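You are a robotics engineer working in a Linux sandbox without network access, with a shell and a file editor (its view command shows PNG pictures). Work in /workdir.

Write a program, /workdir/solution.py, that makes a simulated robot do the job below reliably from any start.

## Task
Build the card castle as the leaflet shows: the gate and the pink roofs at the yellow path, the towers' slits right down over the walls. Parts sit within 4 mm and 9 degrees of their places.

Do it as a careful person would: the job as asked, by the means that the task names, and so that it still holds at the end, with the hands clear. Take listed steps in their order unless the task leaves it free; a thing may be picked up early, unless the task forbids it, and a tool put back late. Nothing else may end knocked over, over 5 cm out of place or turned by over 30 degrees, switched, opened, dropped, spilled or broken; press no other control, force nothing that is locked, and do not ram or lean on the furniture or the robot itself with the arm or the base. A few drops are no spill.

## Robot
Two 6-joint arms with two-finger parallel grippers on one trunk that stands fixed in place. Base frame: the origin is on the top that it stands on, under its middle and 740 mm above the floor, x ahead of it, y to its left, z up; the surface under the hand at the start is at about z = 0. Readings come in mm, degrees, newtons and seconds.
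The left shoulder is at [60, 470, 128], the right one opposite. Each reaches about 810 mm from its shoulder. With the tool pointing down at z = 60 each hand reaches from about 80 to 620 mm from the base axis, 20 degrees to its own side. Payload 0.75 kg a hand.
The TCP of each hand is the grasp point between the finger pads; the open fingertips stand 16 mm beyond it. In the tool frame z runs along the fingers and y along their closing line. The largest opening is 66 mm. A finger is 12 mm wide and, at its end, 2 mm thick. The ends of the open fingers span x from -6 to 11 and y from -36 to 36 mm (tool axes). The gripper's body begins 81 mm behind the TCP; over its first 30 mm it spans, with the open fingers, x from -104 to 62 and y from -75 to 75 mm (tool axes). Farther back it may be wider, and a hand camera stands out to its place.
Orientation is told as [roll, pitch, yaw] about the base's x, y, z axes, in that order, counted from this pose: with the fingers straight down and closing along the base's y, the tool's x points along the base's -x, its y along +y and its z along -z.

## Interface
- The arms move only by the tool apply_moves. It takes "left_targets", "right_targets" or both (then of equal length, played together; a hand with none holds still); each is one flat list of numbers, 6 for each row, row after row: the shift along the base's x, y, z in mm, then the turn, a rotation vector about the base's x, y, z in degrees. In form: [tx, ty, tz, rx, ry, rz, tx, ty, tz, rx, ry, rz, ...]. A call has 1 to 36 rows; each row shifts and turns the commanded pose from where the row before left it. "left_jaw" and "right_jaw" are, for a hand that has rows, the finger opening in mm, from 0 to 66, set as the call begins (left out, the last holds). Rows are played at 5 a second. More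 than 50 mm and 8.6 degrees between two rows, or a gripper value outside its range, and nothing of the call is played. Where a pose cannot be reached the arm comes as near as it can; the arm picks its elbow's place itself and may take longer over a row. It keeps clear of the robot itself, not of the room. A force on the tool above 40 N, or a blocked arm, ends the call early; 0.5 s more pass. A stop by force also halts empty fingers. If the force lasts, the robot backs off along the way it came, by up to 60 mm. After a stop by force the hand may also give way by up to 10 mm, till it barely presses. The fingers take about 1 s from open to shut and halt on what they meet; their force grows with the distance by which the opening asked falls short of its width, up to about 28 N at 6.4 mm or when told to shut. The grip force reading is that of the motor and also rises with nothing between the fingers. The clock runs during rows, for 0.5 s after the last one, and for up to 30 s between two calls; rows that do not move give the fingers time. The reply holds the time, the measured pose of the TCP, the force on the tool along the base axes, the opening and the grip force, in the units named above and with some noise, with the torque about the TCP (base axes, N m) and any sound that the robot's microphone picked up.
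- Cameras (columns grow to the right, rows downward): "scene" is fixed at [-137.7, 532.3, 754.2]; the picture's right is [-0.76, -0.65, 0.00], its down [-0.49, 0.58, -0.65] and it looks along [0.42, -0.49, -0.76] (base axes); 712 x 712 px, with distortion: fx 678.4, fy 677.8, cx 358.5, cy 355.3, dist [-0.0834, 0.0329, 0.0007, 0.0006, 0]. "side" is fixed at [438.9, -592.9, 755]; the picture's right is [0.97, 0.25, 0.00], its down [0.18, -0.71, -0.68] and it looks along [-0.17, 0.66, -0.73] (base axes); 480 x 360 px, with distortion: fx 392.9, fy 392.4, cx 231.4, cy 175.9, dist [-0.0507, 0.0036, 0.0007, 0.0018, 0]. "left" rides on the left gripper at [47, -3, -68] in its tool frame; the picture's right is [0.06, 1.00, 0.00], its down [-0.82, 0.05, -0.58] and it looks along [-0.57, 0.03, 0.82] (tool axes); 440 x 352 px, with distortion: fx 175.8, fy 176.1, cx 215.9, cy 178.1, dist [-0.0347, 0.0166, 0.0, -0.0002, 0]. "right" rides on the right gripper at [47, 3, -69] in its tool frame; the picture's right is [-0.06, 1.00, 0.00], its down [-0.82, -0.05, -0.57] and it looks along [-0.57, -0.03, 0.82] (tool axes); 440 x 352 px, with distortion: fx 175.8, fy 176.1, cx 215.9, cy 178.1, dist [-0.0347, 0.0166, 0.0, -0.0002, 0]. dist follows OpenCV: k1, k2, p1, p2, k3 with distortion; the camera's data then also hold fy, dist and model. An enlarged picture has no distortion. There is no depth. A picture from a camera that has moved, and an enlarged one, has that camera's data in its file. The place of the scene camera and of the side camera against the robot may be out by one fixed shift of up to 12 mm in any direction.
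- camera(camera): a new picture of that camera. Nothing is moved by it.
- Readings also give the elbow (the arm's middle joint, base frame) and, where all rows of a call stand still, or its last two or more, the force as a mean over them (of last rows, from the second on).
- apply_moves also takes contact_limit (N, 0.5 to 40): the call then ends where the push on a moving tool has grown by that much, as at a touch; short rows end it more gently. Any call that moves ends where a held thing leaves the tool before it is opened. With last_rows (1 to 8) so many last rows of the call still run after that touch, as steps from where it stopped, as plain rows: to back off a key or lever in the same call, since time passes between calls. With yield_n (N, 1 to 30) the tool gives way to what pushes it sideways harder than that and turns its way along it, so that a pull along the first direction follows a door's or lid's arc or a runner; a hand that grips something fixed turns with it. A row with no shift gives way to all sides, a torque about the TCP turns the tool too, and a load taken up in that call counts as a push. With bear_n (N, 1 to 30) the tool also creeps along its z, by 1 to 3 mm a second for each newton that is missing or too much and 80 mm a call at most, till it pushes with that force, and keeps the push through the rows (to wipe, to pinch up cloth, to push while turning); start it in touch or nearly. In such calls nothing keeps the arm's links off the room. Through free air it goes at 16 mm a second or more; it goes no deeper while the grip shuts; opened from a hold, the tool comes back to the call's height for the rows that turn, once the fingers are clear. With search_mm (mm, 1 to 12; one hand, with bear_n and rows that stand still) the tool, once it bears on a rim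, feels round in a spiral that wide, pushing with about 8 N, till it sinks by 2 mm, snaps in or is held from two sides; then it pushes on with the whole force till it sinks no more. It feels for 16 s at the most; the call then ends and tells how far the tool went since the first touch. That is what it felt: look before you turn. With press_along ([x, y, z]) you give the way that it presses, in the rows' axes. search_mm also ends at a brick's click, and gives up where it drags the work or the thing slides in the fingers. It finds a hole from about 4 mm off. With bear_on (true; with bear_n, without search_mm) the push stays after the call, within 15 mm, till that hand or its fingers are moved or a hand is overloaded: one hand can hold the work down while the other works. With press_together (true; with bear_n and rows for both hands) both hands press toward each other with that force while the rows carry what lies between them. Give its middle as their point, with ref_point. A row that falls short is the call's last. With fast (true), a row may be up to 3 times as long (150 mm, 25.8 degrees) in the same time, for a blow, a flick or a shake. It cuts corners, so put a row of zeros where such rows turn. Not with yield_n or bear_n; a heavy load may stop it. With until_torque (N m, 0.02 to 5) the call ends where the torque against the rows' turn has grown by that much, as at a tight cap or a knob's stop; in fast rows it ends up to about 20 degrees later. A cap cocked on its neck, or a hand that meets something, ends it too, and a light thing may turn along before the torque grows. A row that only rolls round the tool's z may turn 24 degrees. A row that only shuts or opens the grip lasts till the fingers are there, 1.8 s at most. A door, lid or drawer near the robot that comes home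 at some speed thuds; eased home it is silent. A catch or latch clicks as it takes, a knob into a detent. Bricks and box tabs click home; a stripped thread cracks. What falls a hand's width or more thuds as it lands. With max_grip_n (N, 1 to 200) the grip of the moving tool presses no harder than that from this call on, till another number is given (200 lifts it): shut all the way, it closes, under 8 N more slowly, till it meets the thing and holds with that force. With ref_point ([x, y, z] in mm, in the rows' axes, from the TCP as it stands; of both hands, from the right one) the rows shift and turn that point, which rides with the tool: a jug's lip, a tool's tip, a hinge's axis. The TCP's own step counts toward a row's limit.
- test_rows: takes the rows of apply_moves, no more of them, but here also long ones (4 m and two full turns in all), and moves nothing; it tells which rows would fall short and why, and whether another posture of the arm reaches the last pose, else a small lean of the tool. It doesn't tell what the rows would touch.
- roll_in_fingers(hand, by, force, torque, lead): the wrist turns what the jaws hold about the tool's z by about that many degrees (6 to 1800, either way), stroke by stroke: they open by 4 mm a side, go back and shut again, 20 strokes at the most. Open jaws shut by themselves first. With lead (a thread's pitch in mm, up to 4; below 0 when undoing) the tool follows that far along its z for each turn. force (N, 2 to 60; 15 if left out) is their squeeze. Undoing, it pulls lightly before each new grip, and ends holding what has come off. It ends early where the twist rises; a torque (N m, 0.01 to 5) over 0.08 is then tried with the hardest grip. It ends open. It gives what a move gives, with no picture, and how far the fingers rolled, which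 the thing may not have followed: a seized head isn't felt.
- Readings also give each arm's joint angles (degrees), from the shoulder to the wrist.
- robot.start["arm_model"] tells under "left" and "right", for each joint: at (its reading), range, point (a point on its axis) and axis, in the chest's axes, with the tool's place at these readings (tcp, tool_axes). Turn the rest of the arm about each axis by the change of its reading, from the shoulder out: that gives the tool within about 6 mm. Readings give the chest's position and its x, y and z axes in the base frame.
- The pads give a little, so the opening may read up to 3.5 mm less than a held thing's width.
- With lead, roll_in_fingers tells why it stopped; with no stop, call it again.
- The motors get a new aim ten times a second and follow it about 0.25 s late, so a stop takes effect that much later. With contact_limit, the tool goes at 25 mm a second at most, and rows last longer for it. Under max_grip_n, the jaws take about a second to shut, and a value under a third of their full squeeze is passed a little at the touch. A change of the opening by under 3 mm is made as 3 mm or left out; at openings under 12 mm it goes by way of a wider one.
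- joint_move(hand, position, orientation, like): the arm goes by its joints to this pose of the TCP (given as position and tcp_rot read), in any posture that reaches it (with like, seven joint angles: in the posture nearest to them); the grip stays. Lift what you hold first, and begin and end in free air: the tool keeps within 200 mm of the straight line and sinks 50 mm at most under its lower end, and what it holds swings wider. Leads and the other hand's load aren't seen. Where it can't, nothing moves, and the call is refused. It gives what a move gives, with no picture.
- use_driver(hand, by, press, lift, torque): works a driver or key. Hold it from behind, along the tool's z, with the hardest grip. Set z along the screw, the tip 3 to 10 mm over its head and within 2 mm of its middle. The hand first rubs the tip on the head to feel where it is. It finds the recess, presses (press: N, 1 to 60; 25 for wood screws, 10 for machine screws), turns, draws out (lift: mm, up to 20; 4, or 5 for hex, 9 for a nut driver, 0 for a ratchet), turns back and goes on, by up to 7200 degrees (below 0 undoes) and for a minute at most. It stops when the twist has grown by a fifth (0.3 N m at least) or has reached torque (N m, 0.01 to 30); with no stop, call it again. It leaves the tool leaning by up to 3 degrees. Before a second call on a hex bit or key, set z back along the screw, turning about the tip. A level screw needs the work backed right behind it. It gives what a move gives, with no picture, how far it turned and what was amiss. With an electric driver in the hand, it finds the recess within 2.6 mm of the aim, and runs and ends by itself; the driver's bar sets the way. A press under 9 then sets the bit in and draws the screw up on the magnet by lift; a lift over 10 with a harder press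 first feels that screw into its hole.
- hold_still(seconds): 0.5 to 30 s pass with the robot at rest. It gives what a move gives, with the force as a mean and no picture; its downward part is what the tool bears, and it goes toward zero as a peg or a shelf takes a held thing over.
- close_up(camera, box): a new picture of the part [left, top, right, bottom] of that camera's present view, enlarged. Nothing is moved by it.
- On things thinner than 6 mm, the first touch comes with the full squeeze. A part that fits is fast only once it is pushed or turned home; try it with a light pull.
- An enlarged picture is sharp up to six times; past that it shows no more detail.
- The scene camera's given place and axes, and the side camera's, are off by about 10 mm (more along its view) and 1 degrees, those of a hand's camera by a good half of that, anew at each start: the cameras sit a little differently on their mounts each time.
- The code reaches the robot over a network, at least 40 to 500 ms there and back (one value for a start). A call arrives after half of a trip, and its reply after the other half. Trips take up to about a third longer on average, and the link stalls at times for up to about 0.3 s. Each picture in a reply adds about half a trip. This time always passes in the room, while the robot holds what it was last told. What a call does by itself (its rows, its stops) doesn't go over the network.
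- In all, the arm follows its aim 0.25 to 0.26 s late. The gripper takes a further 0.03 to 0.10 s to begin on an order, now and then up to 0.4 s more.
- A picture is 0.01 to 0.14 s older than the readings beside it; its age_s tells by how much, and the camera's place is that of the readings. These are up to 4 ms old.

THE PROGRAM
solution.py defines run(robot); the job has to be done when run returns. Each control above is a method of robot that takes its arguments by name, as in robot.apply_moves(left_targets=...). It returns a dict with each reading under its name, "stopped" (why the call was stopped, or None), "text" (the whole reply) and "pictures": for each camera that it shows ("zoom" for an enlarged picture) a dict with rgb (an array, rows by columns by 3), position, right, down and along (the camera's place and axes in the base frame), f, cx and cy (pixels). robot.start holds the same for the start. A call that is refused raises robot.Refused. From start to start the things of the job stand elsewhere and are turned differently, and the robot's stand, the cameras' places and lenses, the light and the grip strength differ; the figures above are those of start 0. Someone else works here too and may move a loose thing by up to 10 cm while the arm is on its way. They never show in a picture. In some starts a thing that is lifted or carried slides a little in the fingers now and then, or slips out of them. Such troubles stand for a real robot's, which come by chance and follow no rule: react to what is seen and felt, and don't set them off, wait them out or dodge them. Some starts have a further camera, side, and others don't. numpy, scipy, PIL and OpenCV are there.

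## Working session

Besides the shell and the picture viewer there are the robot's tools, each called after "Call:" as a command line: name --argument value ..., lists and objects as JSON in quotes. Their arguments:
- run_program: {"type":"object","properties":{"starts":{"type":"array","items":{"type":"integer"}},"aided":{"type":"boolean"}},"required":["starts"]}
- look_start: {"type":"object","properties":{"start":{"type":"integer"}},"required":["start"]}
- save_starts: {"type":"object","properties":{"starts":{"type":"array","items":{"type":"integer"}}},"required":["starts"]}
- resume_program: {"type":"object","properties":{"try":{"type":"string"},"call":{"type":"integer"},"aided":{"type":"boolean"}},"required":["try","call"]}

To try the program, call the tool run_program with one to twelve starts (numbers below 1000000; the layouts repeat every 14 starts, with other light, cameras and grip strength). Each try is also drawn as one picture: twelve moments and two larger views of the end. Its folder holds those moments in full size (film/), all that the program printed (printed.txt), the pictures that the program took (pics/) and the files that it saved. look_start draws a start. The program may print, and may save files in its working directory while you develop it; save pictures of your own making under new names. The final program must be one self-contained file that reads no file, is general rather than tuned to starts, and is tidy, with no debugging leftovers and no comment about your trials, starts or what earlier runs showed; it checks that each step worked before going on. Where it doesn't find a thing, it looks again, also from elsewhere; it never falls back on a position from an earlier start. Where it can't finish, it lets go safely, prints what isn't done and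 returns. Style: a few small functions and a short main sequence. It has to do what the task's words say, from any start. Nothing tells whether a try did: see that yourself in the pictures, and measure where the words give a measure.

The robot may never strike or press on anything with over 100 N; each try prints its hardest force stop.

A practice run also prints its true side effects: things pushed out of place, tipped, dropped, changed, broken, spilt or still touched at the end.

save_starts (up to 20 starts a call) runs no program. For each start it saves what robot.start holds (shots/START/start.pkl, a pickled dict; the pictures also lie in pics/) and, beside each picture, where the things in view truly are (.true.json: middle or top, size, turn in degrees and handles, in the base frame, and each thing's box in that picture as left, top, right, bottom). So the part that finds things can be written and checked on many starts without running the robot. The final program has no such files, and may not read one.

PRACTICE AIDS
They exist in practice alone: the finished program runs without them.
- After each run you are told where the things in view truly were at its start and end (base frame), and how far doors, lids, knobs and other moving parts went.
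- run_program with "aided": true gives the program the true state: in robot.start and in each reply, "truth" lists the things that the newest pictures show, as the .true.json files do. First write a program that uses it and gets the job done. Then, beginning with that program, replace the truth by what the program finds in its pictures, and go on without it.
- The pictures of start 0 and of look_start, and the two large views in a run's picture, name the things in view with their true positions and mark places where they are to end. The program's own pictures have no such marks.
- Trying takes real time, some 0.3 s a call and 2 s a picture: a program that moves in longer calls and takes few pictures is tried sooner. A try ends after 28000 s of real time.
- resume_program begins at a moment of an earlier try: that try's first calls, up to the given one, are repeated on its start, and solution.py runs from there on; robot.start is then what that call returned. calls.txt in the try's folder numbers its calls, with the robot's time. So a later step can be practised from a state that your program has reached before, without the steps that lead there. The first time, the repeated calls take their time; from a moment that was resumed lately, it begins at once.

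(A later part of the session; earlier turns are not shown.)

View /tmp/a.png

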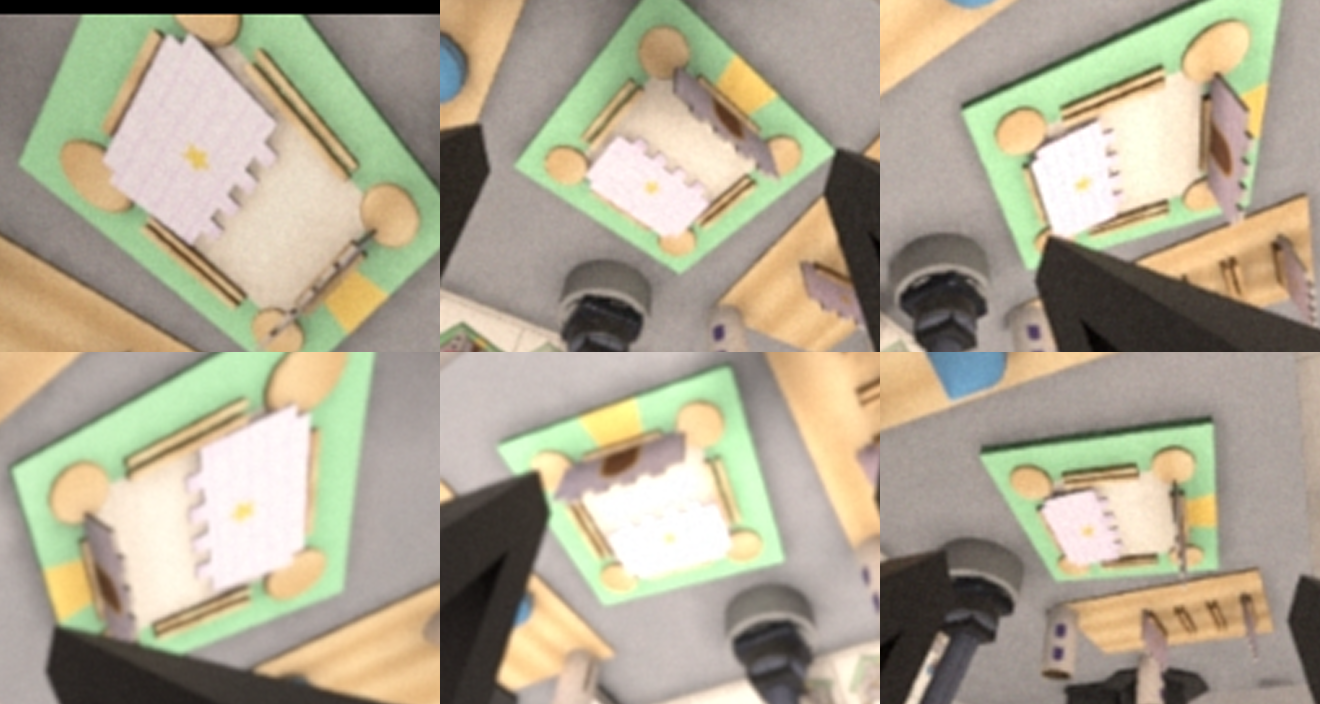

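```bash
cd /workdir; wc -l src/*.py; ls dev; cat dev/mk.sh; cat src/a_geom.py src/b_vision.py
```

```text
   63 src/a_geom.py
  235 src/b_vision.py
  107 src/c_models.py
  173 src/d_arm.py
   97 src/e_calib.py
  302 src/f_plan.py
  246 src/f_see.py
  287 src/g_act.py
  133 src/h_main.py
 1643 total
a1.py
a2.py
b1.py
b2.py
b3.py
c1.py
c2.py
c3.py
c4.py
cal.py
calls.py
cat.py
d1.py
d2.py
d3.py
d4.py
d5.py
det.py
e1.py
e2.py
e3.py
e4.py
e5.py
e6.py
env.py
f1.py
fc.py
fr.py
hdr.py
k.py
kin0.py
l1.py
lay.py
lg.sh
mk.sh
p1.py
p2.py
pf.py
plot.py
rect.py
s1.py
s2.py
shapes0.py
sheet.py
shots.py
st.py
sv.py
t1.py
t2.py
v1.py
x1.py
x2.py
x3.py
x4.py
x5.py
x6.py
#!/bin/bash
cd /workdir; cat src/*.py dev/hdr.py "$@" > solution.py; python3 -m py_compile solution.py && wc -l solution.py
import contextlib
import itertools

import cv2
import numpy as np
from scipy.ndimage import gaussian_filter, map_coordinates
from scipy.optimize import least_squares
from scipy.spatial import ConvexHull, cKDTree
from scipy.spatial.transform import Rotation

# ---------------------------------------------------------------- geometry (mm, degrees)

X, Y, Z = np.eye(3)


def unit(v):
    return v / np.maximum(np.linalg.norm(v, axis=-1, keepdims=True), 1e-9)


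def frame(turn=(0, 0, 0), at=(0, 0, 0)):
    """A 4 x 4 pose from a rotation (matrix or rotation vector) and a place."""
    T = np.eye(4)
    T[:3, :3] = turn if np.ndim(turn) == 2 else cv2.Rodrigues(np.radians(np.asarray(turn, float)))[0]
    T[:3, 3] = at
    return T


def inv(T):
    return np.linalg.inv(T)


def apply(T, points):
    return np.asarray(points, float) @ T[:3, :3].T + T[:3, 3]


def shifted(T, by):
    return frame(at=by) @ T


def gap(A, B):
    """The shift and the rotation vector that take pose A to pose B."""
    turn = Rotation.from_matrix(B[:3, :3] @ A[:3, :3].T).as_rotvec(degrees=True)
    return np.r_[B[:3, 3] - A[:3, 3], turn]


def nudged(T, step):
    return frame(frame(step[3:])[:3, :3] @ T[:3, :3], T[:3, 3] + step[:3])


def angle(a, b):
    return np.degrees(np.arccos(np.clip(unit(a) @ unit(b), -1, 1)))


def heading(v):
    return np.degrees(np.arctan2(v[1], v[0]))


def wrap(a):
    return (a + 180) % 360 - 180


def grid(*axes):
    return np.stack(np.meshgrid(*axes, indexing="ij"), -1).reshape(-1, len(axes)).astype(float)


# ---------------------------------------------------------------- pictures and colours

# Each paint is a stretch in the plane of log(red / green), log(blue / green), with a spread.
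PAINTS = {
    "green": ((-0.25, -0.17), (-0.42, -0.32), 0.08),
    "wood": ((0.13, -0.20), (0.28, -0.48), 0.08),
    "yellow": ((0.14, -0.55), (0.25, -1.00), 0.08),
    "white": ((0.03, -0.01), (0.08, -0.08), 0.045),
    "rim": ((0.01, -0.02), (0.10, -0.06), 0.07),
    "table": ((0.00, 0.03), (-0.02, 0.08), 0.03),
    "lilac": ((0.13, 0.04), (0.13, 0.15), 0.05),
    "purple": ((0.15, 0.38), (0.42, 0.90), 0.10),
    "pink": ((0.50, 0.26), (0.95, 0.48), 0.11),
    "blue": ((-0.38, 0.22), (-0.75, 0.38), 0.11),
    "hole": ((0.05, -0.10), (0.30, -0.50), 0.12),
    "black": ((0.00, 0.00), (0.03, 0.00), 0.12),
}
NAMES = list(PAINTS)


def likeness(colour, paint):
    """How much like the paint (0 to 1) colours of [log brightness, two tints] are."""
    start, end, spread = PAINTS[paint]
    way = np.subtract(end, start, dtype=np.float32)
    off = colour[..., 1:] - np.float32(start)
    off = off - np.clip(off @ way / (way @ way), 0, 1)[..., None] * way
    light = colour[..., 0]
    glare = np.clip((light - 5.2) / 0.25, 0, 1)  # it washes tints out
    fitting = (4.45 - light if paint in ("hole", "black") else light - 3.6) / 0.4
    fitting = np.clip(fitting, 0, 1) * (1 - glare * (paint == "table"))
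    return np.exp(-(off ** 2).sum(-1) / (2 * (spread + 0.04 * glare * (paint != "lilac")) ** 2)) * fitting


class View:
    """A picture, its lens, and the camera's pose."""

    def __init__(self, picture, pose=None, cast=(0, 0)):
        rgb = cv2.GaussianBlur(picture["rgb"].astype(np.float32), (0, 0), 0.6) + 8
        log = np.log(rgb)
        self.colour = np.dstack([np.log(rgb.mean(2)), log[..., 0] - log[..., 1] - cast[0],
                                 log[..., 2] - log[..., 1] - cast[1]]).astype(np.float32)
        self.size = np.array(rgb.shape[1::-1])
        self.focal = np.array([picture["f"], picture.get("fy", picture["f"])])
        self.centre = np.array([picture["cx"], picture["cy"]])
        self.dist = np.array(picture.get("dist", np.zeros(5)), float)
        axes = np.array([picture["right"], picture["down"], picture["along"]]).T
        self.pose = frame(Rotation.from_matrix(axes).as_matrix(), picture["position"]) if pose is None else pose
        self.hand = []
        self.picture = picture  # dev

    @property
    def eye(self):
        return self.pose[:3, 3]

    def move(self, change):
        self.pose, self.hand = change @ self.pose, [(solids, change @ pose) for solids, pose in self.hand]

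    def project(self, points):
        local = (points - self.eye) @ self.pose[:3, :3]
        flat = np.clip(local[..., :2] / np.maximum(local[..., 2:], 1e-3), -2, 2)
        x, y = flat[..., 0], flat[..., 1]
        k1, k2, p1, p2, _ = self.dist
        rr = x * x + y * y
        swell = 1 + rr * (k1 + rr * k2)
        bent = np.stack([x * swell + 2 * p1 * x * y + p2 * (rr + 2 * x * x),
                         y * swell + 2 * p2 * x * y + p1 * (rr + 2 * y * y)], -1)
        return bent * self.focal + self.centre

    def rays(self, pixels):
        flat = ((pixels - self.centre) / self.focal).reshape(-1, 1, 2)
        flat = cv2.undistortPoints(flat, np.eye(3), self.dist).reshape(-1, 2)
        return unit(np.c_[flat, np.ones(len(flat))] @ self.pose[:3, :3].T)

    def holds(self, pixels, margin=2):
        return ((pixels > margin) & (pixels < self.size - 1 - margin)).all(-1)

    def sample(self, pixels, image=None):
        image = self.colour if image is None else image
        flat = pixels.astype(np.float32).reshape(-1, 2)
        flat = np.r_[flat, np.zeros((-len(flat) % 1024, 2), np.float32)].reshape(-1, 1024, 2)
        got = cv2.remap(image, flat, None, cv2.INTER_LINEAR, borderMode=cv2.BORDER_REPLICATE)
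        return got.reshape(-1, *image.shape[2:])[:pixels.size // 2].reshape(pixels.shape[:-1] + image.shape[2:])


# ---------------------------------------------------------------- models made of convex solids

class Solid:
    """The convex hull of some corners in one paint, with points strung along its edges."""

    def __init__(self, paint, corners, traced=True, spacing=3.0):
        corners = np.asarray(corners, float)
        hull = ConvexHull(corners)
        self.paint, self.corners = NAMES.index(paint), corners[hull.vertices]
        self.planes = np.unique(hull.equations.round(5), axis=0)
        self.middle = self.corners.mean(0)
        self.radius = np.linalg.norm(self.corners - self.middle, axis=1).max()
        edges = []
        for face, others in enumerate(hull.neighbors if traced else []):
            for k, other in enumerate(others):
                normals = hull.equations[[face, other], :3]
                if face < other and normals[0] @ normals[1] < 0.99999:
                    a, b = corners[np.delete(hull.simplices[face], k)]
                    length = np.linalg.norm(b - a)
                    count = int(np.ceil(length / spacing)) if length > 0.6 else 0
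                    edges += [[a + (b - a) * (i + 0.5) / count, (b - a) / length, *normals] for i in range(count)]
        self.edges = np.array(edges).reshape(-1, 4, 3)

    def depth(self, eye, rays):
        """How far each ray from the eye runs before it enters the solid."""
        slope = rays @ self.planes[:, :3].T
        cross = -(self.planes[:, :3] @ eye + self.planes[:, 3]) / np.where(slope == 0, 1e-12, slope)
        enter = np.where(slope < 0, cross, 0).max(1)
        return np.where(enter < np.where(slope >= 0, cross, np.inf).min(1), enter, np.inf)


def outside(planes, points):
    """About how far points lie outside a convex shape; below zero inside it."""
    return (points @ planes[:, :3].T + planes[:, 3]).max(-1)


def cast_rays(scene, eye, rays):
    """The solid that each ray meets first in a scene of (solids, pose): its number and its paint."""
    nearest, number, paint = np.full(len(rays), np.inf), np.full(len(rays), -1), np.full(len(rays), -1)
    count = 0
    for solids, pose in scene:
        local_eye, local_rays = (eye - pose[:3, 3]) @ pose[:3, :3], rays @ pose[:3, :3]
        middles = np.array([solid.middle for solid in solids]) - local_eye
        spare = (middles ** 2).sum(1) - [solid.radius ** 2 for solid in solids]
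        passing = (middles @ local_rays.T) ** 2 > spare[:, None]
        for k in np.flatnonzero(passing.any(1)):
            near = np.flatnonzero(passing[k])
            depth = solids[k].depth(local_eye, local_rays[near])
            hit = near[depth < nearest[near]]
            nearest[hit], number[hit], paint[hit] = depth[depth < nearest[near]], count + k, solids[k].paint
        count += len(solids)
    return number, paint


def outline(view, solids, pose, others=()):
    """The model's visible outline points: place, outward direction in the picture, paint inside and outside."""
    eye, rows, owners = apply(inv(pose), view.eye), [], []
    for number, solid in enumerate(solids):
        facing = np.einsum("ijk,ik->ij", solid.edges[:, 2:], eye - solid.edges[:, 0])
        rows.append(solid.edges[facing[:, 0] * facing[:, 1] < 0])
        owners += [number] * len(rows[-1])
    rows, owners = np.concatenate(rows), np.array(owners, int)
    points = apply(pose, rows[:, 0])
    pixels = view.project(points)
    along = unit(view.project(apply(pose, rows[:, 0] + 0.1 * rows[:, 1])) - pixels)
    out = along[:, ::-1] * [1, -1]
    bulge = view.project(apply(pose, rows[:, 0] + 0.1 * unit(rows[:, 2] + rows[:, 3]))) - pixels
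    out *= np.sign((bulge * out).sum(1))[:, None]
    keep = np.flatnonzero(view.holds(pixels, 4))
    keep = keep[np.unique((pixels[keep] // 2.5) @ [1, 1000], return_index=True)[1]]
    if not len(keep):
        return rows[keep, 0], out[keep], owners[keep], owners[keep]
    scene = [(solids, pose), *others, *view.hand]
    rays = view.rays(np.r_[pixels[keep] - 1.2 * out[keep], pixels[keep] + 1.5 * out[keep]])
    number, paint = (a.reshape(2, -1) for a in cast_rays(scene, view.eye, rays))
    seen = (number[0] == owners[keep]) & (paint[0] != paint[1]) & (paint[1] != NAMES.index("black"))
    return rows[keep[seen], 0], out[keep[seen]], paint[0, seen], paint[1, seen]


def edge_offsets(view, pixels, out, inside, outside, reach):
    """Across each outline point, the best few colour steps: their offsets in pixels and their merits."""
    steps = np.arange(-reach - 3, reach + 3.1, 0.5)
    lines = pixels[:, None] + steps[None, :, None] * out[:, None]
    side = (out[:, ::-1] * [1, -1])[:, None]
    colour = sum(view.sample(lines + k * side) for k in (-1, 0, 1)) / 3
    own, next_to = np.zeros(colour.shape[:2]), np.full(colour.shape[:2], 1.0)
    for paint in set(inside) | set(outside[outside >= 0]):
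        for like, lines_of in ((own, inside == paint), (next_to, outside == paint)):
            like[lines_of] = likeness(colour[lines_of], NAMES[paint])
            if NAMES[paint] == "lilac":  # green light off the base turns it grey
                like[lines_of] = np.maximum(like[lines_of], 0.55 * likeness(colour[lines_of], "table"))
    linear = np.exp(colour[..., :1] + np.dstack([colour[..., 1], 0 * colour[..., 1], colour[..., 2]])
                    - colour[..., 1:].sum(-1, keepdims=True) / 3)
    rise = np.linalg.norm(linear[:, 7:-5] - linear[:, 5:-7], axis=-1)
    step = np.linalg.norm((colour[:, 9:-3] - colour[:, 3:-9]) * [1, 2.5, 2.5], axis=-1)
    before, after = np.maximum(own[:, :-12], own[:, 2:-10]), np.minimum(own[:, 12:], own[:, 10:-2])
    beyond = np.maximum(next_to[:, 12:], next_to[:, 10:-2])
    merit = np.clip(step / 0.3 - 0.15, 0, 1) * before * (1 - 0.75 * after) * (0.4 + 0.6 * beyond)
    merit *= view.holds(lines[:, 6:-6], 1)
    low, top, high = rise[:, :-2], rise[:, 1:-1], rise[:, 2:]
    merit = merit[:, 1:-1] * ((top >= low) & (top > high))
    place = steps[7:-7] + 0.25 * np.clip((high - low) / np.maximum(2 * top - low - high, 1e-6), -1, 1)
    best = np.argsort(-merit, axis=1)[:, :3]
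    return np.take_along_axis(place, best, 1), np.take_along_axis(merit, best, 1)


class Fit:
    """A fitted pose, the share of its outline that was found, their number and how firmly they fix it."""

    def __init__(self, pose, share=0.0, count=0, firmness=np.zeros((6, 6))):
        self.pose, self.share, self.count, self.firmness = pose, share, count, firmness


def pixel_rates(view, points, out, origin):
    """How far outline points move outward in the picture for each mm and degree that the model moves."""
    moved = view.project(points[:, None] + 0.01 * np.eye(3)) - view.project(points)[:, None]
    shift = np.einsum("ijk,ik->ij", moved, out) / 0.01
    return np.c_[shift, np.radians(np.cross(points - origin, shift))]


def fit_model(views, solids, guess, doubt, others=(), reaches=(8, 4, 3), start=None):
    """Move a model onto its edges in the pictures; doubt is the guess's spread in mm and degrees."""
    prior = np.diag(1 / np.square(doubt, dtype=float)) if np.ndim(doubt) == 1 else doubt
    pose, result = guess if start is None else start, Fit(guess)
    for reach in reaches:
        marks = []
        for view in views:
            points, out, inside, outside = outline(view, solids, pose, others)
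            if len(points):
                pixels = view.project(apply(pose, points))
                offsets, merits = edge_offsets(view, pixels, out, inside, outside, reach)
                marks.append((view, points, out, offsets + (pixels * out).sum(1)[:, None], merits))
        if not marks:
            return Fit(guess)
        merits = np.concatenate([m[4] for m in marks])
        for width in np.geomspace(reach * 0.7, max(0.6, reach * 0.2), 6):
            misses = np.concatenate([found - (view.project(apply(pose, points)) * out).sum(1)[:, None]
                                     for view, points, out, found, _ in marks])
            rates = np.concatenate([pixel_rates(view, apply(pose, points), out, pose[:3, 3])
                                    for view, points, out, _, _ in marks])
            weights = merits / (1 + (misses / width) ** 2) ** 2
            best = np.arange(len(misses)), weights.argmax(1)
            trust = weights[best] * 0.3 / max(1, width) ** 2
            firmness = rates.T @ (rates * trust[:, None])
            pull = rates.T @ (trust * misses[best]) + prior @ gap(pose, guess)
            pose = nudged(pose, np.linalg.solve(firmness + prior, pull))
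        good = (np.abs(misses[best]) < 1.2) & (merits[best] > 0.15)
        result = Fit(pose, good.mean(), good.sum(), firmness)
    return result
```

```bash
cd /workdir; cat src/c_models.py src/d_arm.py src/e_calib.py
```

```text
# ---------------------------------------------------------------- the shapes of the kit and of the fingers

FLOOR, PITCH = 12.0, 65.0  # the base plate's top; how far slots and discs lie from its middle
RAIL_TOP, WALL_SHOULDER, WALL_TOP = 8.2, 55.0, 64.0
TOWER_RADIUS, TOWER_BORE, TOWER_TOP, SLIT_TOP = 22.0, 20.5, 95.0, 56.3
RACK_PITCH = 45.0
ROOF_RADIUS, ROOF_PLUG, ROOF_TOP = 26.0, 8.2, 65.0


def rings(*levels, count=32):
    """The corners of circles round z, each given as radius and height."""
    turn = np.linspace(0, 2 * np.pi, count, endpoint=False)
    return np.concatenate([np.c_[r * np.cos(turn), r * np.sin(turn), np.full(count, z)] for r, z in levels])


def base_model():
    """The base, with its path toward -y."""
    film = [FLOOR, FLOOR + 0.05]
    path = [(side * x, y, z) for side in (-1, 1) for x, y in ((24, -99.6), (18, -70)) for z in film]
    solids = [Solid("green", grid([-99.6, 99.6], [-99.6, 99.6], [0, FLOOR]), spacing=4),
              Solid("white", grid([-60, 60], [-60, 60], film), spacing=4), Solid("yellow", path, traced=False)]
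    disc = rings((19.6, 0), (19.6, 3.7), (17.1, 6.2)) + [PITCH, PITCH, FLOOR]
    rail = [(2.3, 0), (7.05, 0), (7.05, RAIL_TOP), (3.6, RAIL_TOP), (2.3, RAIL_TOP - 1.3)]
    rails = [[(x, PITCH + side * y, FLOOR + z) for x in (-34, 34) for y, z in rail] for side in (-1, 1)]
    return solids + [Solid("wood", apply(frame(90 * k * Z), shape)) for k in range(4) for shape in (disc, *rails)]


def wall_model():
    """A wall standing along x."""
    thick, steps = [-1.5, 1.5], [-53, -38.5, -27.5, -16.5, -5.5, 5.5, 16.5, 27.5, 38.5, 53]
    solids = [Solid("lilac", grid([-53, 53], thick, [6.3, WALL_SHOULDER]), spacing=2),
              Solid("lilac", grid([-44.6, 44.6], thick, [0, 6.3]), spacing=2)]
    for k, span in enumerate(zip(steps, steps[1:])):
        top = WALL_TOP if k % 2 else WALL_SHOULDER
        solids.append(Solid("rim", grid(span, [-1.52, 1.52], [top - 0.05, top + 0.02]), spacing=2))
        if k % 2:
            solids.append(Solid("lilac", grid(span, thick, [WALL_SHOULDER, top]), spacing=2))
    return solids


def tower_model():
    """A standing tower with its slits toward +x and +y and its windows opposite."""
    def patch(paint, turn, corners):
        slope = max(y for y, _ in corners) / 2 / TOWER_RADIUS
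        return [Solid(paint, apply(frame(turn * Z), [(TOWER_RADIUS + lift - slope * y, side * y, z) for y, z in corners
                                                     for lift in (0.2, 0.22)]), spacing=2) for side in (-1, 1)]

    solids = [Solid("white", rings((TOWER_RADIUS, 0), (TOWER_RADIUS, TOWER_TOP), count=48), spacing=2)]
    for paint, r, half in (("wood", TOWER_RADIUS, 0.03), ("hole", TOWER_BORE, 0.06)):
        solids += [Solid(paint, rings((r, z - half), (r, z + half), count=48), spacing=2) for z in (0, TOWER_TOP)]
    for turn in (0, 90):
        solids += patch("hole", turn, [(0, 8), (2.1, 8), (2.1, SLIT_TOP), (0, SLIT_TOP)])
        solids += patch("hole", turn, [(0, 0), (4.5, 0), (2.1, 8), (0, 8)])
    for sill in (28.4, 62.6):
        arch = [(6.8 * np.cos(t), sill + 14.7 + 6.25 * np.sin(t)) for t in np.linspace(0, np.pi / 2, 5)]
        solids += patch("purple", 225, [(0, sill), (6.8, sill)] + arch)
    return solids


def roof_model(paint, r=26.0, z1=ROOF_PLUG, z2=16.2, z3=19.7, top=ROOF_TOP, rt=1.2, plug=19.2):
    return [Solid(paint, rings((r, z1), (r, z3), (rt, top), count=48), spacing=2),
            Solid("yellow", rings((r + 0.1, z2), (r + 0.1, z3), count=48), spacing=2),
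            Solid("hole", rings((plug, 0), (plug, z1)), traced=False)]


def finger_model(opening, grown=0.0):
    """Both fingers in the tool frame, as far back as a hand camera sees them."""
    cuts = [(16 + grown, -1.6, 8.5, -0.08, 1.5), (-24, -15.9, 16.3, 3.9, 19.8), (-70, -30, 32, 3, 26)]
    fingers = []
    for side in (-1, 1):
        corners = [[(x, side * (opening / 2 + y), z) for x in (low - grown, high + grown)
                    for y in (inner - grown, outer + grown)] for z, low, high, inner, outer in cuts]
        fingers += [Solid("black", corners[0] + corners[1], spacing=1.2),
                    Solid("black", corners[1] + corners[2], traced=False)]
    return fingers


def skin(solids, spacing=3.0):
    """Points all over the surface of some solids."""
    points = []
    for solid in solids:
        for triangle in solid.corners[ConvexHull(solid.corners).simplices]:
            sides = np.linalg.norm(triangle - np.roll(triangle, 1, 0), axis=1)
            a, b, c = np.roll(triangle, -sides.argmin(), 0)
            counts = (np.array([sides.max(), sides.min()]) / spacing * 1.5).astype(int) + 2
            far, across = grid(np.linspace(0, 1, counts[0]), np.linspace(0, 1, counts[1])).T[..., None]
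            points.append(b + far * (a + across * (c - a) - b))
    points = np.concatenate(points)
    return points[np.unique(np.round(points / spacing) @ [1, 1e3, 1e6], return_index=True)[1]]


def hand_balls(opening):
    """Balls (x, y, z, radius) that cover the hand in the tool frame; those round its body have room to spare."""
    balls = [(x, y, -94, 23) for x in (-6, 14) for y in range(-60, 61, 15)]
    balls += [(35, 0, -86, 14), (53, 0, -82, 21), (-55, 0, -122, 24), (-5, 0, -125, 38), (0, 0, -160, 38),
              (0, 0, -200, 44)] + [(-85, y, z, 28) for y in (-8, 8) for z in (-114, -124)]
    for back in (1, 5, 10, 17, 26, 38, 52, 68, 85):
        radius, half = min(0.75 + 0.19 * back, 12), min(5 + 0.36 * back, 30)
        balls += [(3.5 + x * (half - radius), side * (opening / 2 + min(0.75 + 0.28 * back, 14)), 16 - back, radius)
                  for x in (-1, 0, 1) for side in (-1, 1)]
    return np.array(balls, float)


BASE = base_model()
LEAFLET = [Solid("white", grid([0, 3], [-210, 210], [0, 265]) @ [X, Y, Z + 0.505 * X], spacing=8)]


# ---------------------------------------------------------------- the arms

UPPER_ARM, BEND, FOREARM, HAND = 305.9, 11.24, 300.0, 199.8
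TOOL_DOWN = np.diag([-1.0, 1, -1])
SAG = np.array([0, -0.4, -0.45, 0, 0, 0])  # how far a joint at rest is aimed beyond its reading


def spin(axis, degrees):
    """Rotation matrices about x (0), y (1) or z (2)."""
    cos, sin = np.cos(np.radians(degrees)), np.sin(np.radians(degrees))
    a, b = (axis + 1) % 3, (axis + 2) % 3
    R = np.zeros(np.shape(degrees) + (3, 3))
    R[..., axis, axis], R[..., a, a], R[..., b, b], R[..., b, a], R[..., a, b] = 1, cos, cos, sin, -sin
    return R


def shoulder(side):
    return np.array([60.0, 470.0 * side, 128.0])


def tool_pose(side, joints):
    """The tool's pose for joint angles (any number of sets)."""
    q = np.moveaxis(np.asarray(joints, float), -1, 0)
    waist = spin(2, q[0])
    forearm = waist @ spin(1, q[1] + q[2])
    T = np.tile(np.eye(4), q.shape[1:] + (1, 1))
    T[..., :3, :3] = forearm @ spin(2, q[3]) @ spin(1, q[4]) @ spin(2, q[5])
    T[..., :3, 3] = (shoulder(side) + UPPER_ARM * (waist @ spin(1, q[1] + BEND))[..., 2]
                     + FOREARM * forearm[..., 2] + HAND * T[..., :3, 2])
    return T


def joint_angles(side, T):
    """The joint angles for tool poses (any number); out of reach, the arm is stretched toward them."""
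    x, y, z = np.moveaxis(T[..., :3, 3] - HAND * T[..., :3, 2] - shoulder(side), -1, 0)
    reach = np.sqrt(x * x + y * y + z * z)
    waist, slope = np.degrees(np.arctan2(y, x)), np.degrees(np.arctan2(np.hypot(x, y), z))
    upper, lower = (np.degrees(np.arccos(np.clip((a * a + reach ** 2 - b * b) / (2 * a * reach), -1, 1)))
                    for a, b in ((UPPER_ARM, FOREARM), (FOREARM, UPPER_ARM)))
    W = np.swapaxes(spin(2, waist) @ spin(1, slope + lower), -1, -2) @ T[..., :3, :3]
    wrist = np.degrees([np.arctan2(W[..., 1, 2], W[..., 0, 2]), np.arccos(np.clip(W[..., 2, 2], -1, 1)),
                        np.arctan2(W[..., 2, 1], -W[..., 2, 0])])
    return np.stack([waist, slope - upper - BEND, upper + lower + BEND, *wrist], -1)


def friction(joints):
    """By how many degrees each joint trails its aim; at the shoulder that grows with the reach."""
    reach = UPPER_ARM * np.sin(np.radians(joints[1] + BEND)) + FOREARM * np.sin(np.radians(joints[1] + joints[2]))
    return np.array([0.17, max(0.3, 0.0016 * reach), 0.3, 0.2, 0.22, 0.2])


def pointing(at, turn, lean):
    """A tool pose with the fingers down, leant about their closing line and turned about z."""
    return frame(spin(2, turn) @ spin(1, lean) @ TOOL_DOWN, at)


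class Trouble(Exception):
    """Something isn't as planned, so the table has to be looked at afresh."""


class Arm:
    """One arm with its hand camera. Poses are true ones: the readings with the joints' offsets added."""

    def __init__(self, robot, name):
        self.robot, self.name, self.side = robot, name, 1 if name == "left" else -1
        self.offsets, self.cast = np.zeros(6), np.zeros(2)
        self.clear = None  # where its pictures show past the fingers
        self.part = self.held = None  # what it holds, and that part's pose in the hand
        self.note(robot.start)
        self.told, self.sag = self.read, SAG
        self.told_mount = self.mount = inv(self.read) @ View(robot.start["pictures"][name]).pose
        with contextlib.suppress(robot.Refused):  # aim the motors at the pose that is read
            self.note(robot.joint_move(hand=name, position=robot.start[name + "_position"],
                                       orientation=robot.start[name + "_tcp_rot"],
                                       like=robot.start[name + "_joint angles"]))

    def note(self, reply):
        turn = Rotation.from_euler("xyz", reply[self.name + "_tcp_rot"], degrees=True).as_matrix()
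        self.read = frame(turn @ TOOL_DOWN, reply[self.name + "_position"])
        self.opening = reply[self.name + "_gripper_width"]
        self.grip = reply[self.name + "_grip_force"]

    @property
    def joints(self):
        return joint_angles(self.side, self.read) + self.offsets

    @property
    def pose(self):
        return tool_pose(self.side, self.joints)

    def stance(self, x, y, z, turn, lean):
        """A tool pose as given for the left arm, mirrored for the right one."""
        return pointing([x, y * self.side, z], turn * self.side, lean)

    def leeway(self, poses):
        """By how many degrees the joints stay within their ranges at these poses."""
        q = joint_angles(self.side, poses) - self.offsets
        q[..., 0] *= self.side
        return np.minimum(q - [-76, -90, 28, -150, 15, -173], [64, 68, 160, 150, 124, 173] - q).min(-1)

    def play(self, aims, jaw=None, **options):
        """Play rows that take the motors' aim through these joint angles."""
        rows = []
        for aim in aims:
            start = joint_angles(self.side, self.told)
            way = tool_pose(self.side, np.linspace(start, aim, 9))
            size = max(row_size(a, b) for a, b in zip(way, way[1:]))
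            for T in tool_pose(self.side, np.linspace(start, aim, int(8 * size) + 2)[1:]):
                rows.append(gap(self.told, T))
                self.told = T
        if jaw is not None:
            options[self.name + "_jaw"] = float(jaw)
        for first in range(0, len(rows), 36):
            options[self.name + "_targets"] = np.ravel(rows[first:first + 36]).tolist()
            reply = self.robot.apply_moves(**options)
            self.note(reply)
            if reply["stopped"] or "out of reach" in reply["text"]:
                self.told, self.sag = self.read, SAG
                raise Trouble(reply["stopped"] or "out of reach")
        slack = joint_angles(self.side, self.told) - joint_angles(self.side, self.read)
        self.sag = np.clip(self.sag, slack - friction(self.joints), slack + friction(self.joints))

    def follow(self, path, **options):
        """Move through joint angles, leading each joint by its friction in the way that it goes."""
        path = np.asarray(path)
        steps = np.diff(np.r_[[self.joints], path], axis=0)
        slack = joint_angles(self.side, self.told) + self.offsets - self.joints
        aims = []
        for joints, step in zip(path, steps):
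            eager = np.clip(np.abs(step) / (0.25 * friction(joints)), 0, 1)
            slack = slack + eager * (self.sag + np.sign(step) * friction(joints) - slack)
            aims.append(joints - self.offsets + slack)
        self.play(aims, **options)

    def glide(self, goal, pace=12.0, **options):
        """Move the tool in a straight line, by pace mm a row."""
        start = self.pose
        step = gap(start, goal)
        count = int(max(np.linalg.norm(step[:3]), 4 * np.linalg.norm(step[3:])) / pace) + 1
        poses = np.array([nudged(start, step * (k + 1) / count) for k in range(count)])
        self.follow(joint_angles(self.side, poses), **options)

    def swing(self, goal, **options):
        """Move to a pose by the joints' shortest way."""
        self.follow([joint_angles(self.side, goal)] * 2, **options)

    def set_jaw(self, opening, rows=5, **options):
        self.play([joint_angles(self.side, self.told)] * rows, jaw=opening, **options)

    def look(self, at=None, span=None):
        """A picture of the hand camera; with a point and a span in mm, an enlarged one of that spot."""
        if at is None:
            picture = self.robot.camera(camera=self.name)["pictures"][self.name]
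        else:
            whole = View(self.robot.start["pictures"][self.name], self.pose @ self.mount)
            half = whole.size / whole.size[1] * whole.focal * span / 2 / np.linalg.norm(at - whole.eye)
            half = np.clip(half, whole.size / 12, whole.size / 2 - 1)
            middle = np.clip(whole.project(at), half, whole.size - 1 - half)
            box = np.r_[middle - half, middle + half].round().astype(int).tolist()
            picture = self.robot.close_up(camera=self.name, box=box)["pictures"]["zoom"]
        view = View(picture, cast=self.cast)
        self.read = view.pose @ inv(self.told_mount)
        view.arm, view.joints, view.close = self, joint_angles(self.side, self.read), at is not None
        view.pose, view.hand = self.pose @ self.mount, [(finger_model(self.opening, 0.8), self.pose)]
        return view


def row_size(A, B):
    """The step between two poses as a share of what one row may do."""
    step = gap(A, B)
    return max(np.linalg.norm(step[:3]) / 42, np.linalg.norm(step[3:]) / 7.5)


# ---------------------------------------------------------------- finding out where cameras and hands truly are

def calibrate_camera(arm):
    """Find the hand camera's place on the gripper from the outline of the fingertips; whether they were seen."""
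    view, fingers = arm.look(apply(arm.pose, [0, 0, 12]), 110), finger_model(arm.opening)
    view.pose, view.hand = arm.told_mount, []
    view.colour[..., 1:] = 0
    light = view.colour[..., 0].copy()
    points, out = outline(view, fingers, np.eye(4))[:2]
    shifts = grid(np.arange(-18, 19, 1.5), np.arange(-15, 16, 1.5), np.arange(-27, 28, 1.5))
    pixels = view.project(points + shifts[:, None])
    contrast = np.clip(view.sample(pixels + 5 * out, light) - view.sample(pixels - 5 * out, light), -0.6, 0.6)
    fit = max((fit_model([view], fingers, np.eye(4), [5, 5, 5, 0.5, 0.5, 0.5], reaches=(10, 6, 4, 3),
                         start=frame(at=shift)) for shift in shifts[np.argsort(-contrast.sum(1))[:6]]),
              key=lambda fit: fit.count)
    log("fingers", arm.name, gap(np.eye(4), fit.pose), fit.share, fit.count)
    if fit.share > 0.8:
        arm.mount = inv(fit.pose) @ arm.told_mount
    return fit.share > 0.8


def calibrate_colours(arm, views):
    """Take the colour cast out of the arm's pictures, going by the table's grey, and see what its fingers hide."""
    colours = np.concatenate([view.colour[:150:4, ::4].reshape(-1, 3) for view in views])
    tints = colours[colours[:, 0] > 4.3, 1:]
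    usual = np.median(tints, axis=0)
    for radius in (0.15, 0.1, 0.06, 0.04, 0.04, 0.04):
        usual = tints[np.linalg.norm(tints - usual, axis=1) < radius].mean(0)
    arm.cast = np.clip(usual - np.mean(PAINTS["table"][:2], axis=0), -0.16, 0.16)
    for view in views:
        view.colour[..., 1:] -= arm.cast
    bright = np.percentile([view.colour[1:-1, 1:-1, 0] for view in views], 85, axis=0) > 4.55
    arm.clear = cv2.erode(np.pad(bright.astype(np.float32), 1), np.ones((7, 7)))


def find_base(view):
    """The base as one picture shows it, turned by some multiple of 90 degrees; None if it isn't seen."""
    cells = grid(np.arange(-40, 481, 4), np.arange(-320, 321, 4), [FLOOR])
    pixels = view.project(cells)
    green = view.sample(pixels, likeness(view.colour, "green")) * view.holds(pixels)
    green, best = green.reshape(131, 161).astype(np.float32), (0.0, None)
    square = grid(np.arange(-140, 141, 4), np.arange(-140, 141, 4), [0])
    for turn in range(0, 90, 3):
        ring = np.abs(square @ spin(2, turn)).max(1).reshape(71, 71)
        pattern = np.select([ring < 50, ring < 86, ring < 99, ring < 112], [-0.5, 0.3, 1, -0.8]).astype(np.float32)
        _, score, _, (column, row) = cv2.minMaxLoc(cv2.filter2D(green, -1, pattern, borderType=cv2.BORDER_CONSTANT))
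        if score > best[0]:
            best = score, frame(turn * Z, cells[row * 161 + column] * [1, 1, 0])
    if best[0] < 200:
        return None
    fit = fit_model([view], BASE, best[1], [30, 30, 30, 8, 8, 8], reaches=(14, 10, 6, 4, 3))
    return fit if fit.share > 0.5 and fit.count > 120 else None


def calibrate_arms(arms, views):
    """Find the joints' offsets with which all pictures agree on one base, and return the base's pose."""
    seen = [(view, fit) for view in views for fit in [find_base(view)] if fit]
    if len(seen) < 6:
        raise Trouble("the base isn't seen")
    first = min((fit.pose for _, fit in seen), key=lambda T: sum(np.abs(T - f.pose).sum() for _, f in seen))
    first = frame(heading(first[:, 0]) * Z, first[:3, 3] * [1, 1, 0])
    marks = []
    for view, fit in seen:
        quarters = np.round(wrap(heading(first[:, 0]) - heading(fit.pose[:, 0])) / 90)
        spread = 4 * np.linalg.inv(fit.firmness + 1e-4 * np.eye(6)) + np.diag([0.3, 0.3, 0.3, 0.1, 0.1, 0.1]) ** 2
        marks.append((view, fit.pose @ frame(90 * quarters * Z), np.linalg.cholesky(np.linalg.inv(spread)).T))
    mounts = [arm.mount for arm in arms]
    doubt = np.r_[[3] * 6 + [0.5] * 3 + [0.4] * 3, [3] * 6 + [0.5] * 3 + [0.4] * 3, 99, 99, 0.5, 99]

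    def misfit(values):
        base = nudged(first, np.r_[values[24:27], 0, 0, values[27]])
        for arm, mount, own in zip(arms, mounts, values[:24].reshape(2, 12)):
            arm.offsets, arm.mount = own[:6], frame(own[9:], own[6:9]) @ mount
        misses = [weight @ gap(found, view.pose @ inv(camera_pose(view)) @ base) for view, found, weight in marks]
        return np.r_[np.concatenate(misses), values / doubt], base

    values = least_squares(lambda values: misfit(values)[0], np.zeros(28), loss="soft_l1", max_nfev=25).x
    values = least_squares(lambda values: misfit(values)[0], values, loss="cauchy", f_scale=2, max_nfev=8).x
    misses, base = misfit(values)
    log("calibration", len(views), len(seen), values.round(1), np.abs(misses[:-28]).reshape(-1, 6).max(1).round(1))
    for view in views:
        view.pose = camera_pose(view)
        view.hand = [(view.hand[0][0], view.pose @ inv(view.arm.mount))]
    return path_first(base, views)


def camera_pose(view):
    return tool_pose(view.arm.side, view.joints + view.arm.offsets) @ view.arm.mount


def path_first(base, views):
    """The base's pose with -y toward its yellow path."""
    path = grid([-12, 0, 12], [-92, -85, -78], [FLOOR])
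    turned = [base @ frame(90 * k * Z) for k in range(4)]
    return max(turned, key=lambda T: sum(likeness(v.sample(v.project(apply(T, path))), "yellow").sum() for v in views))
```

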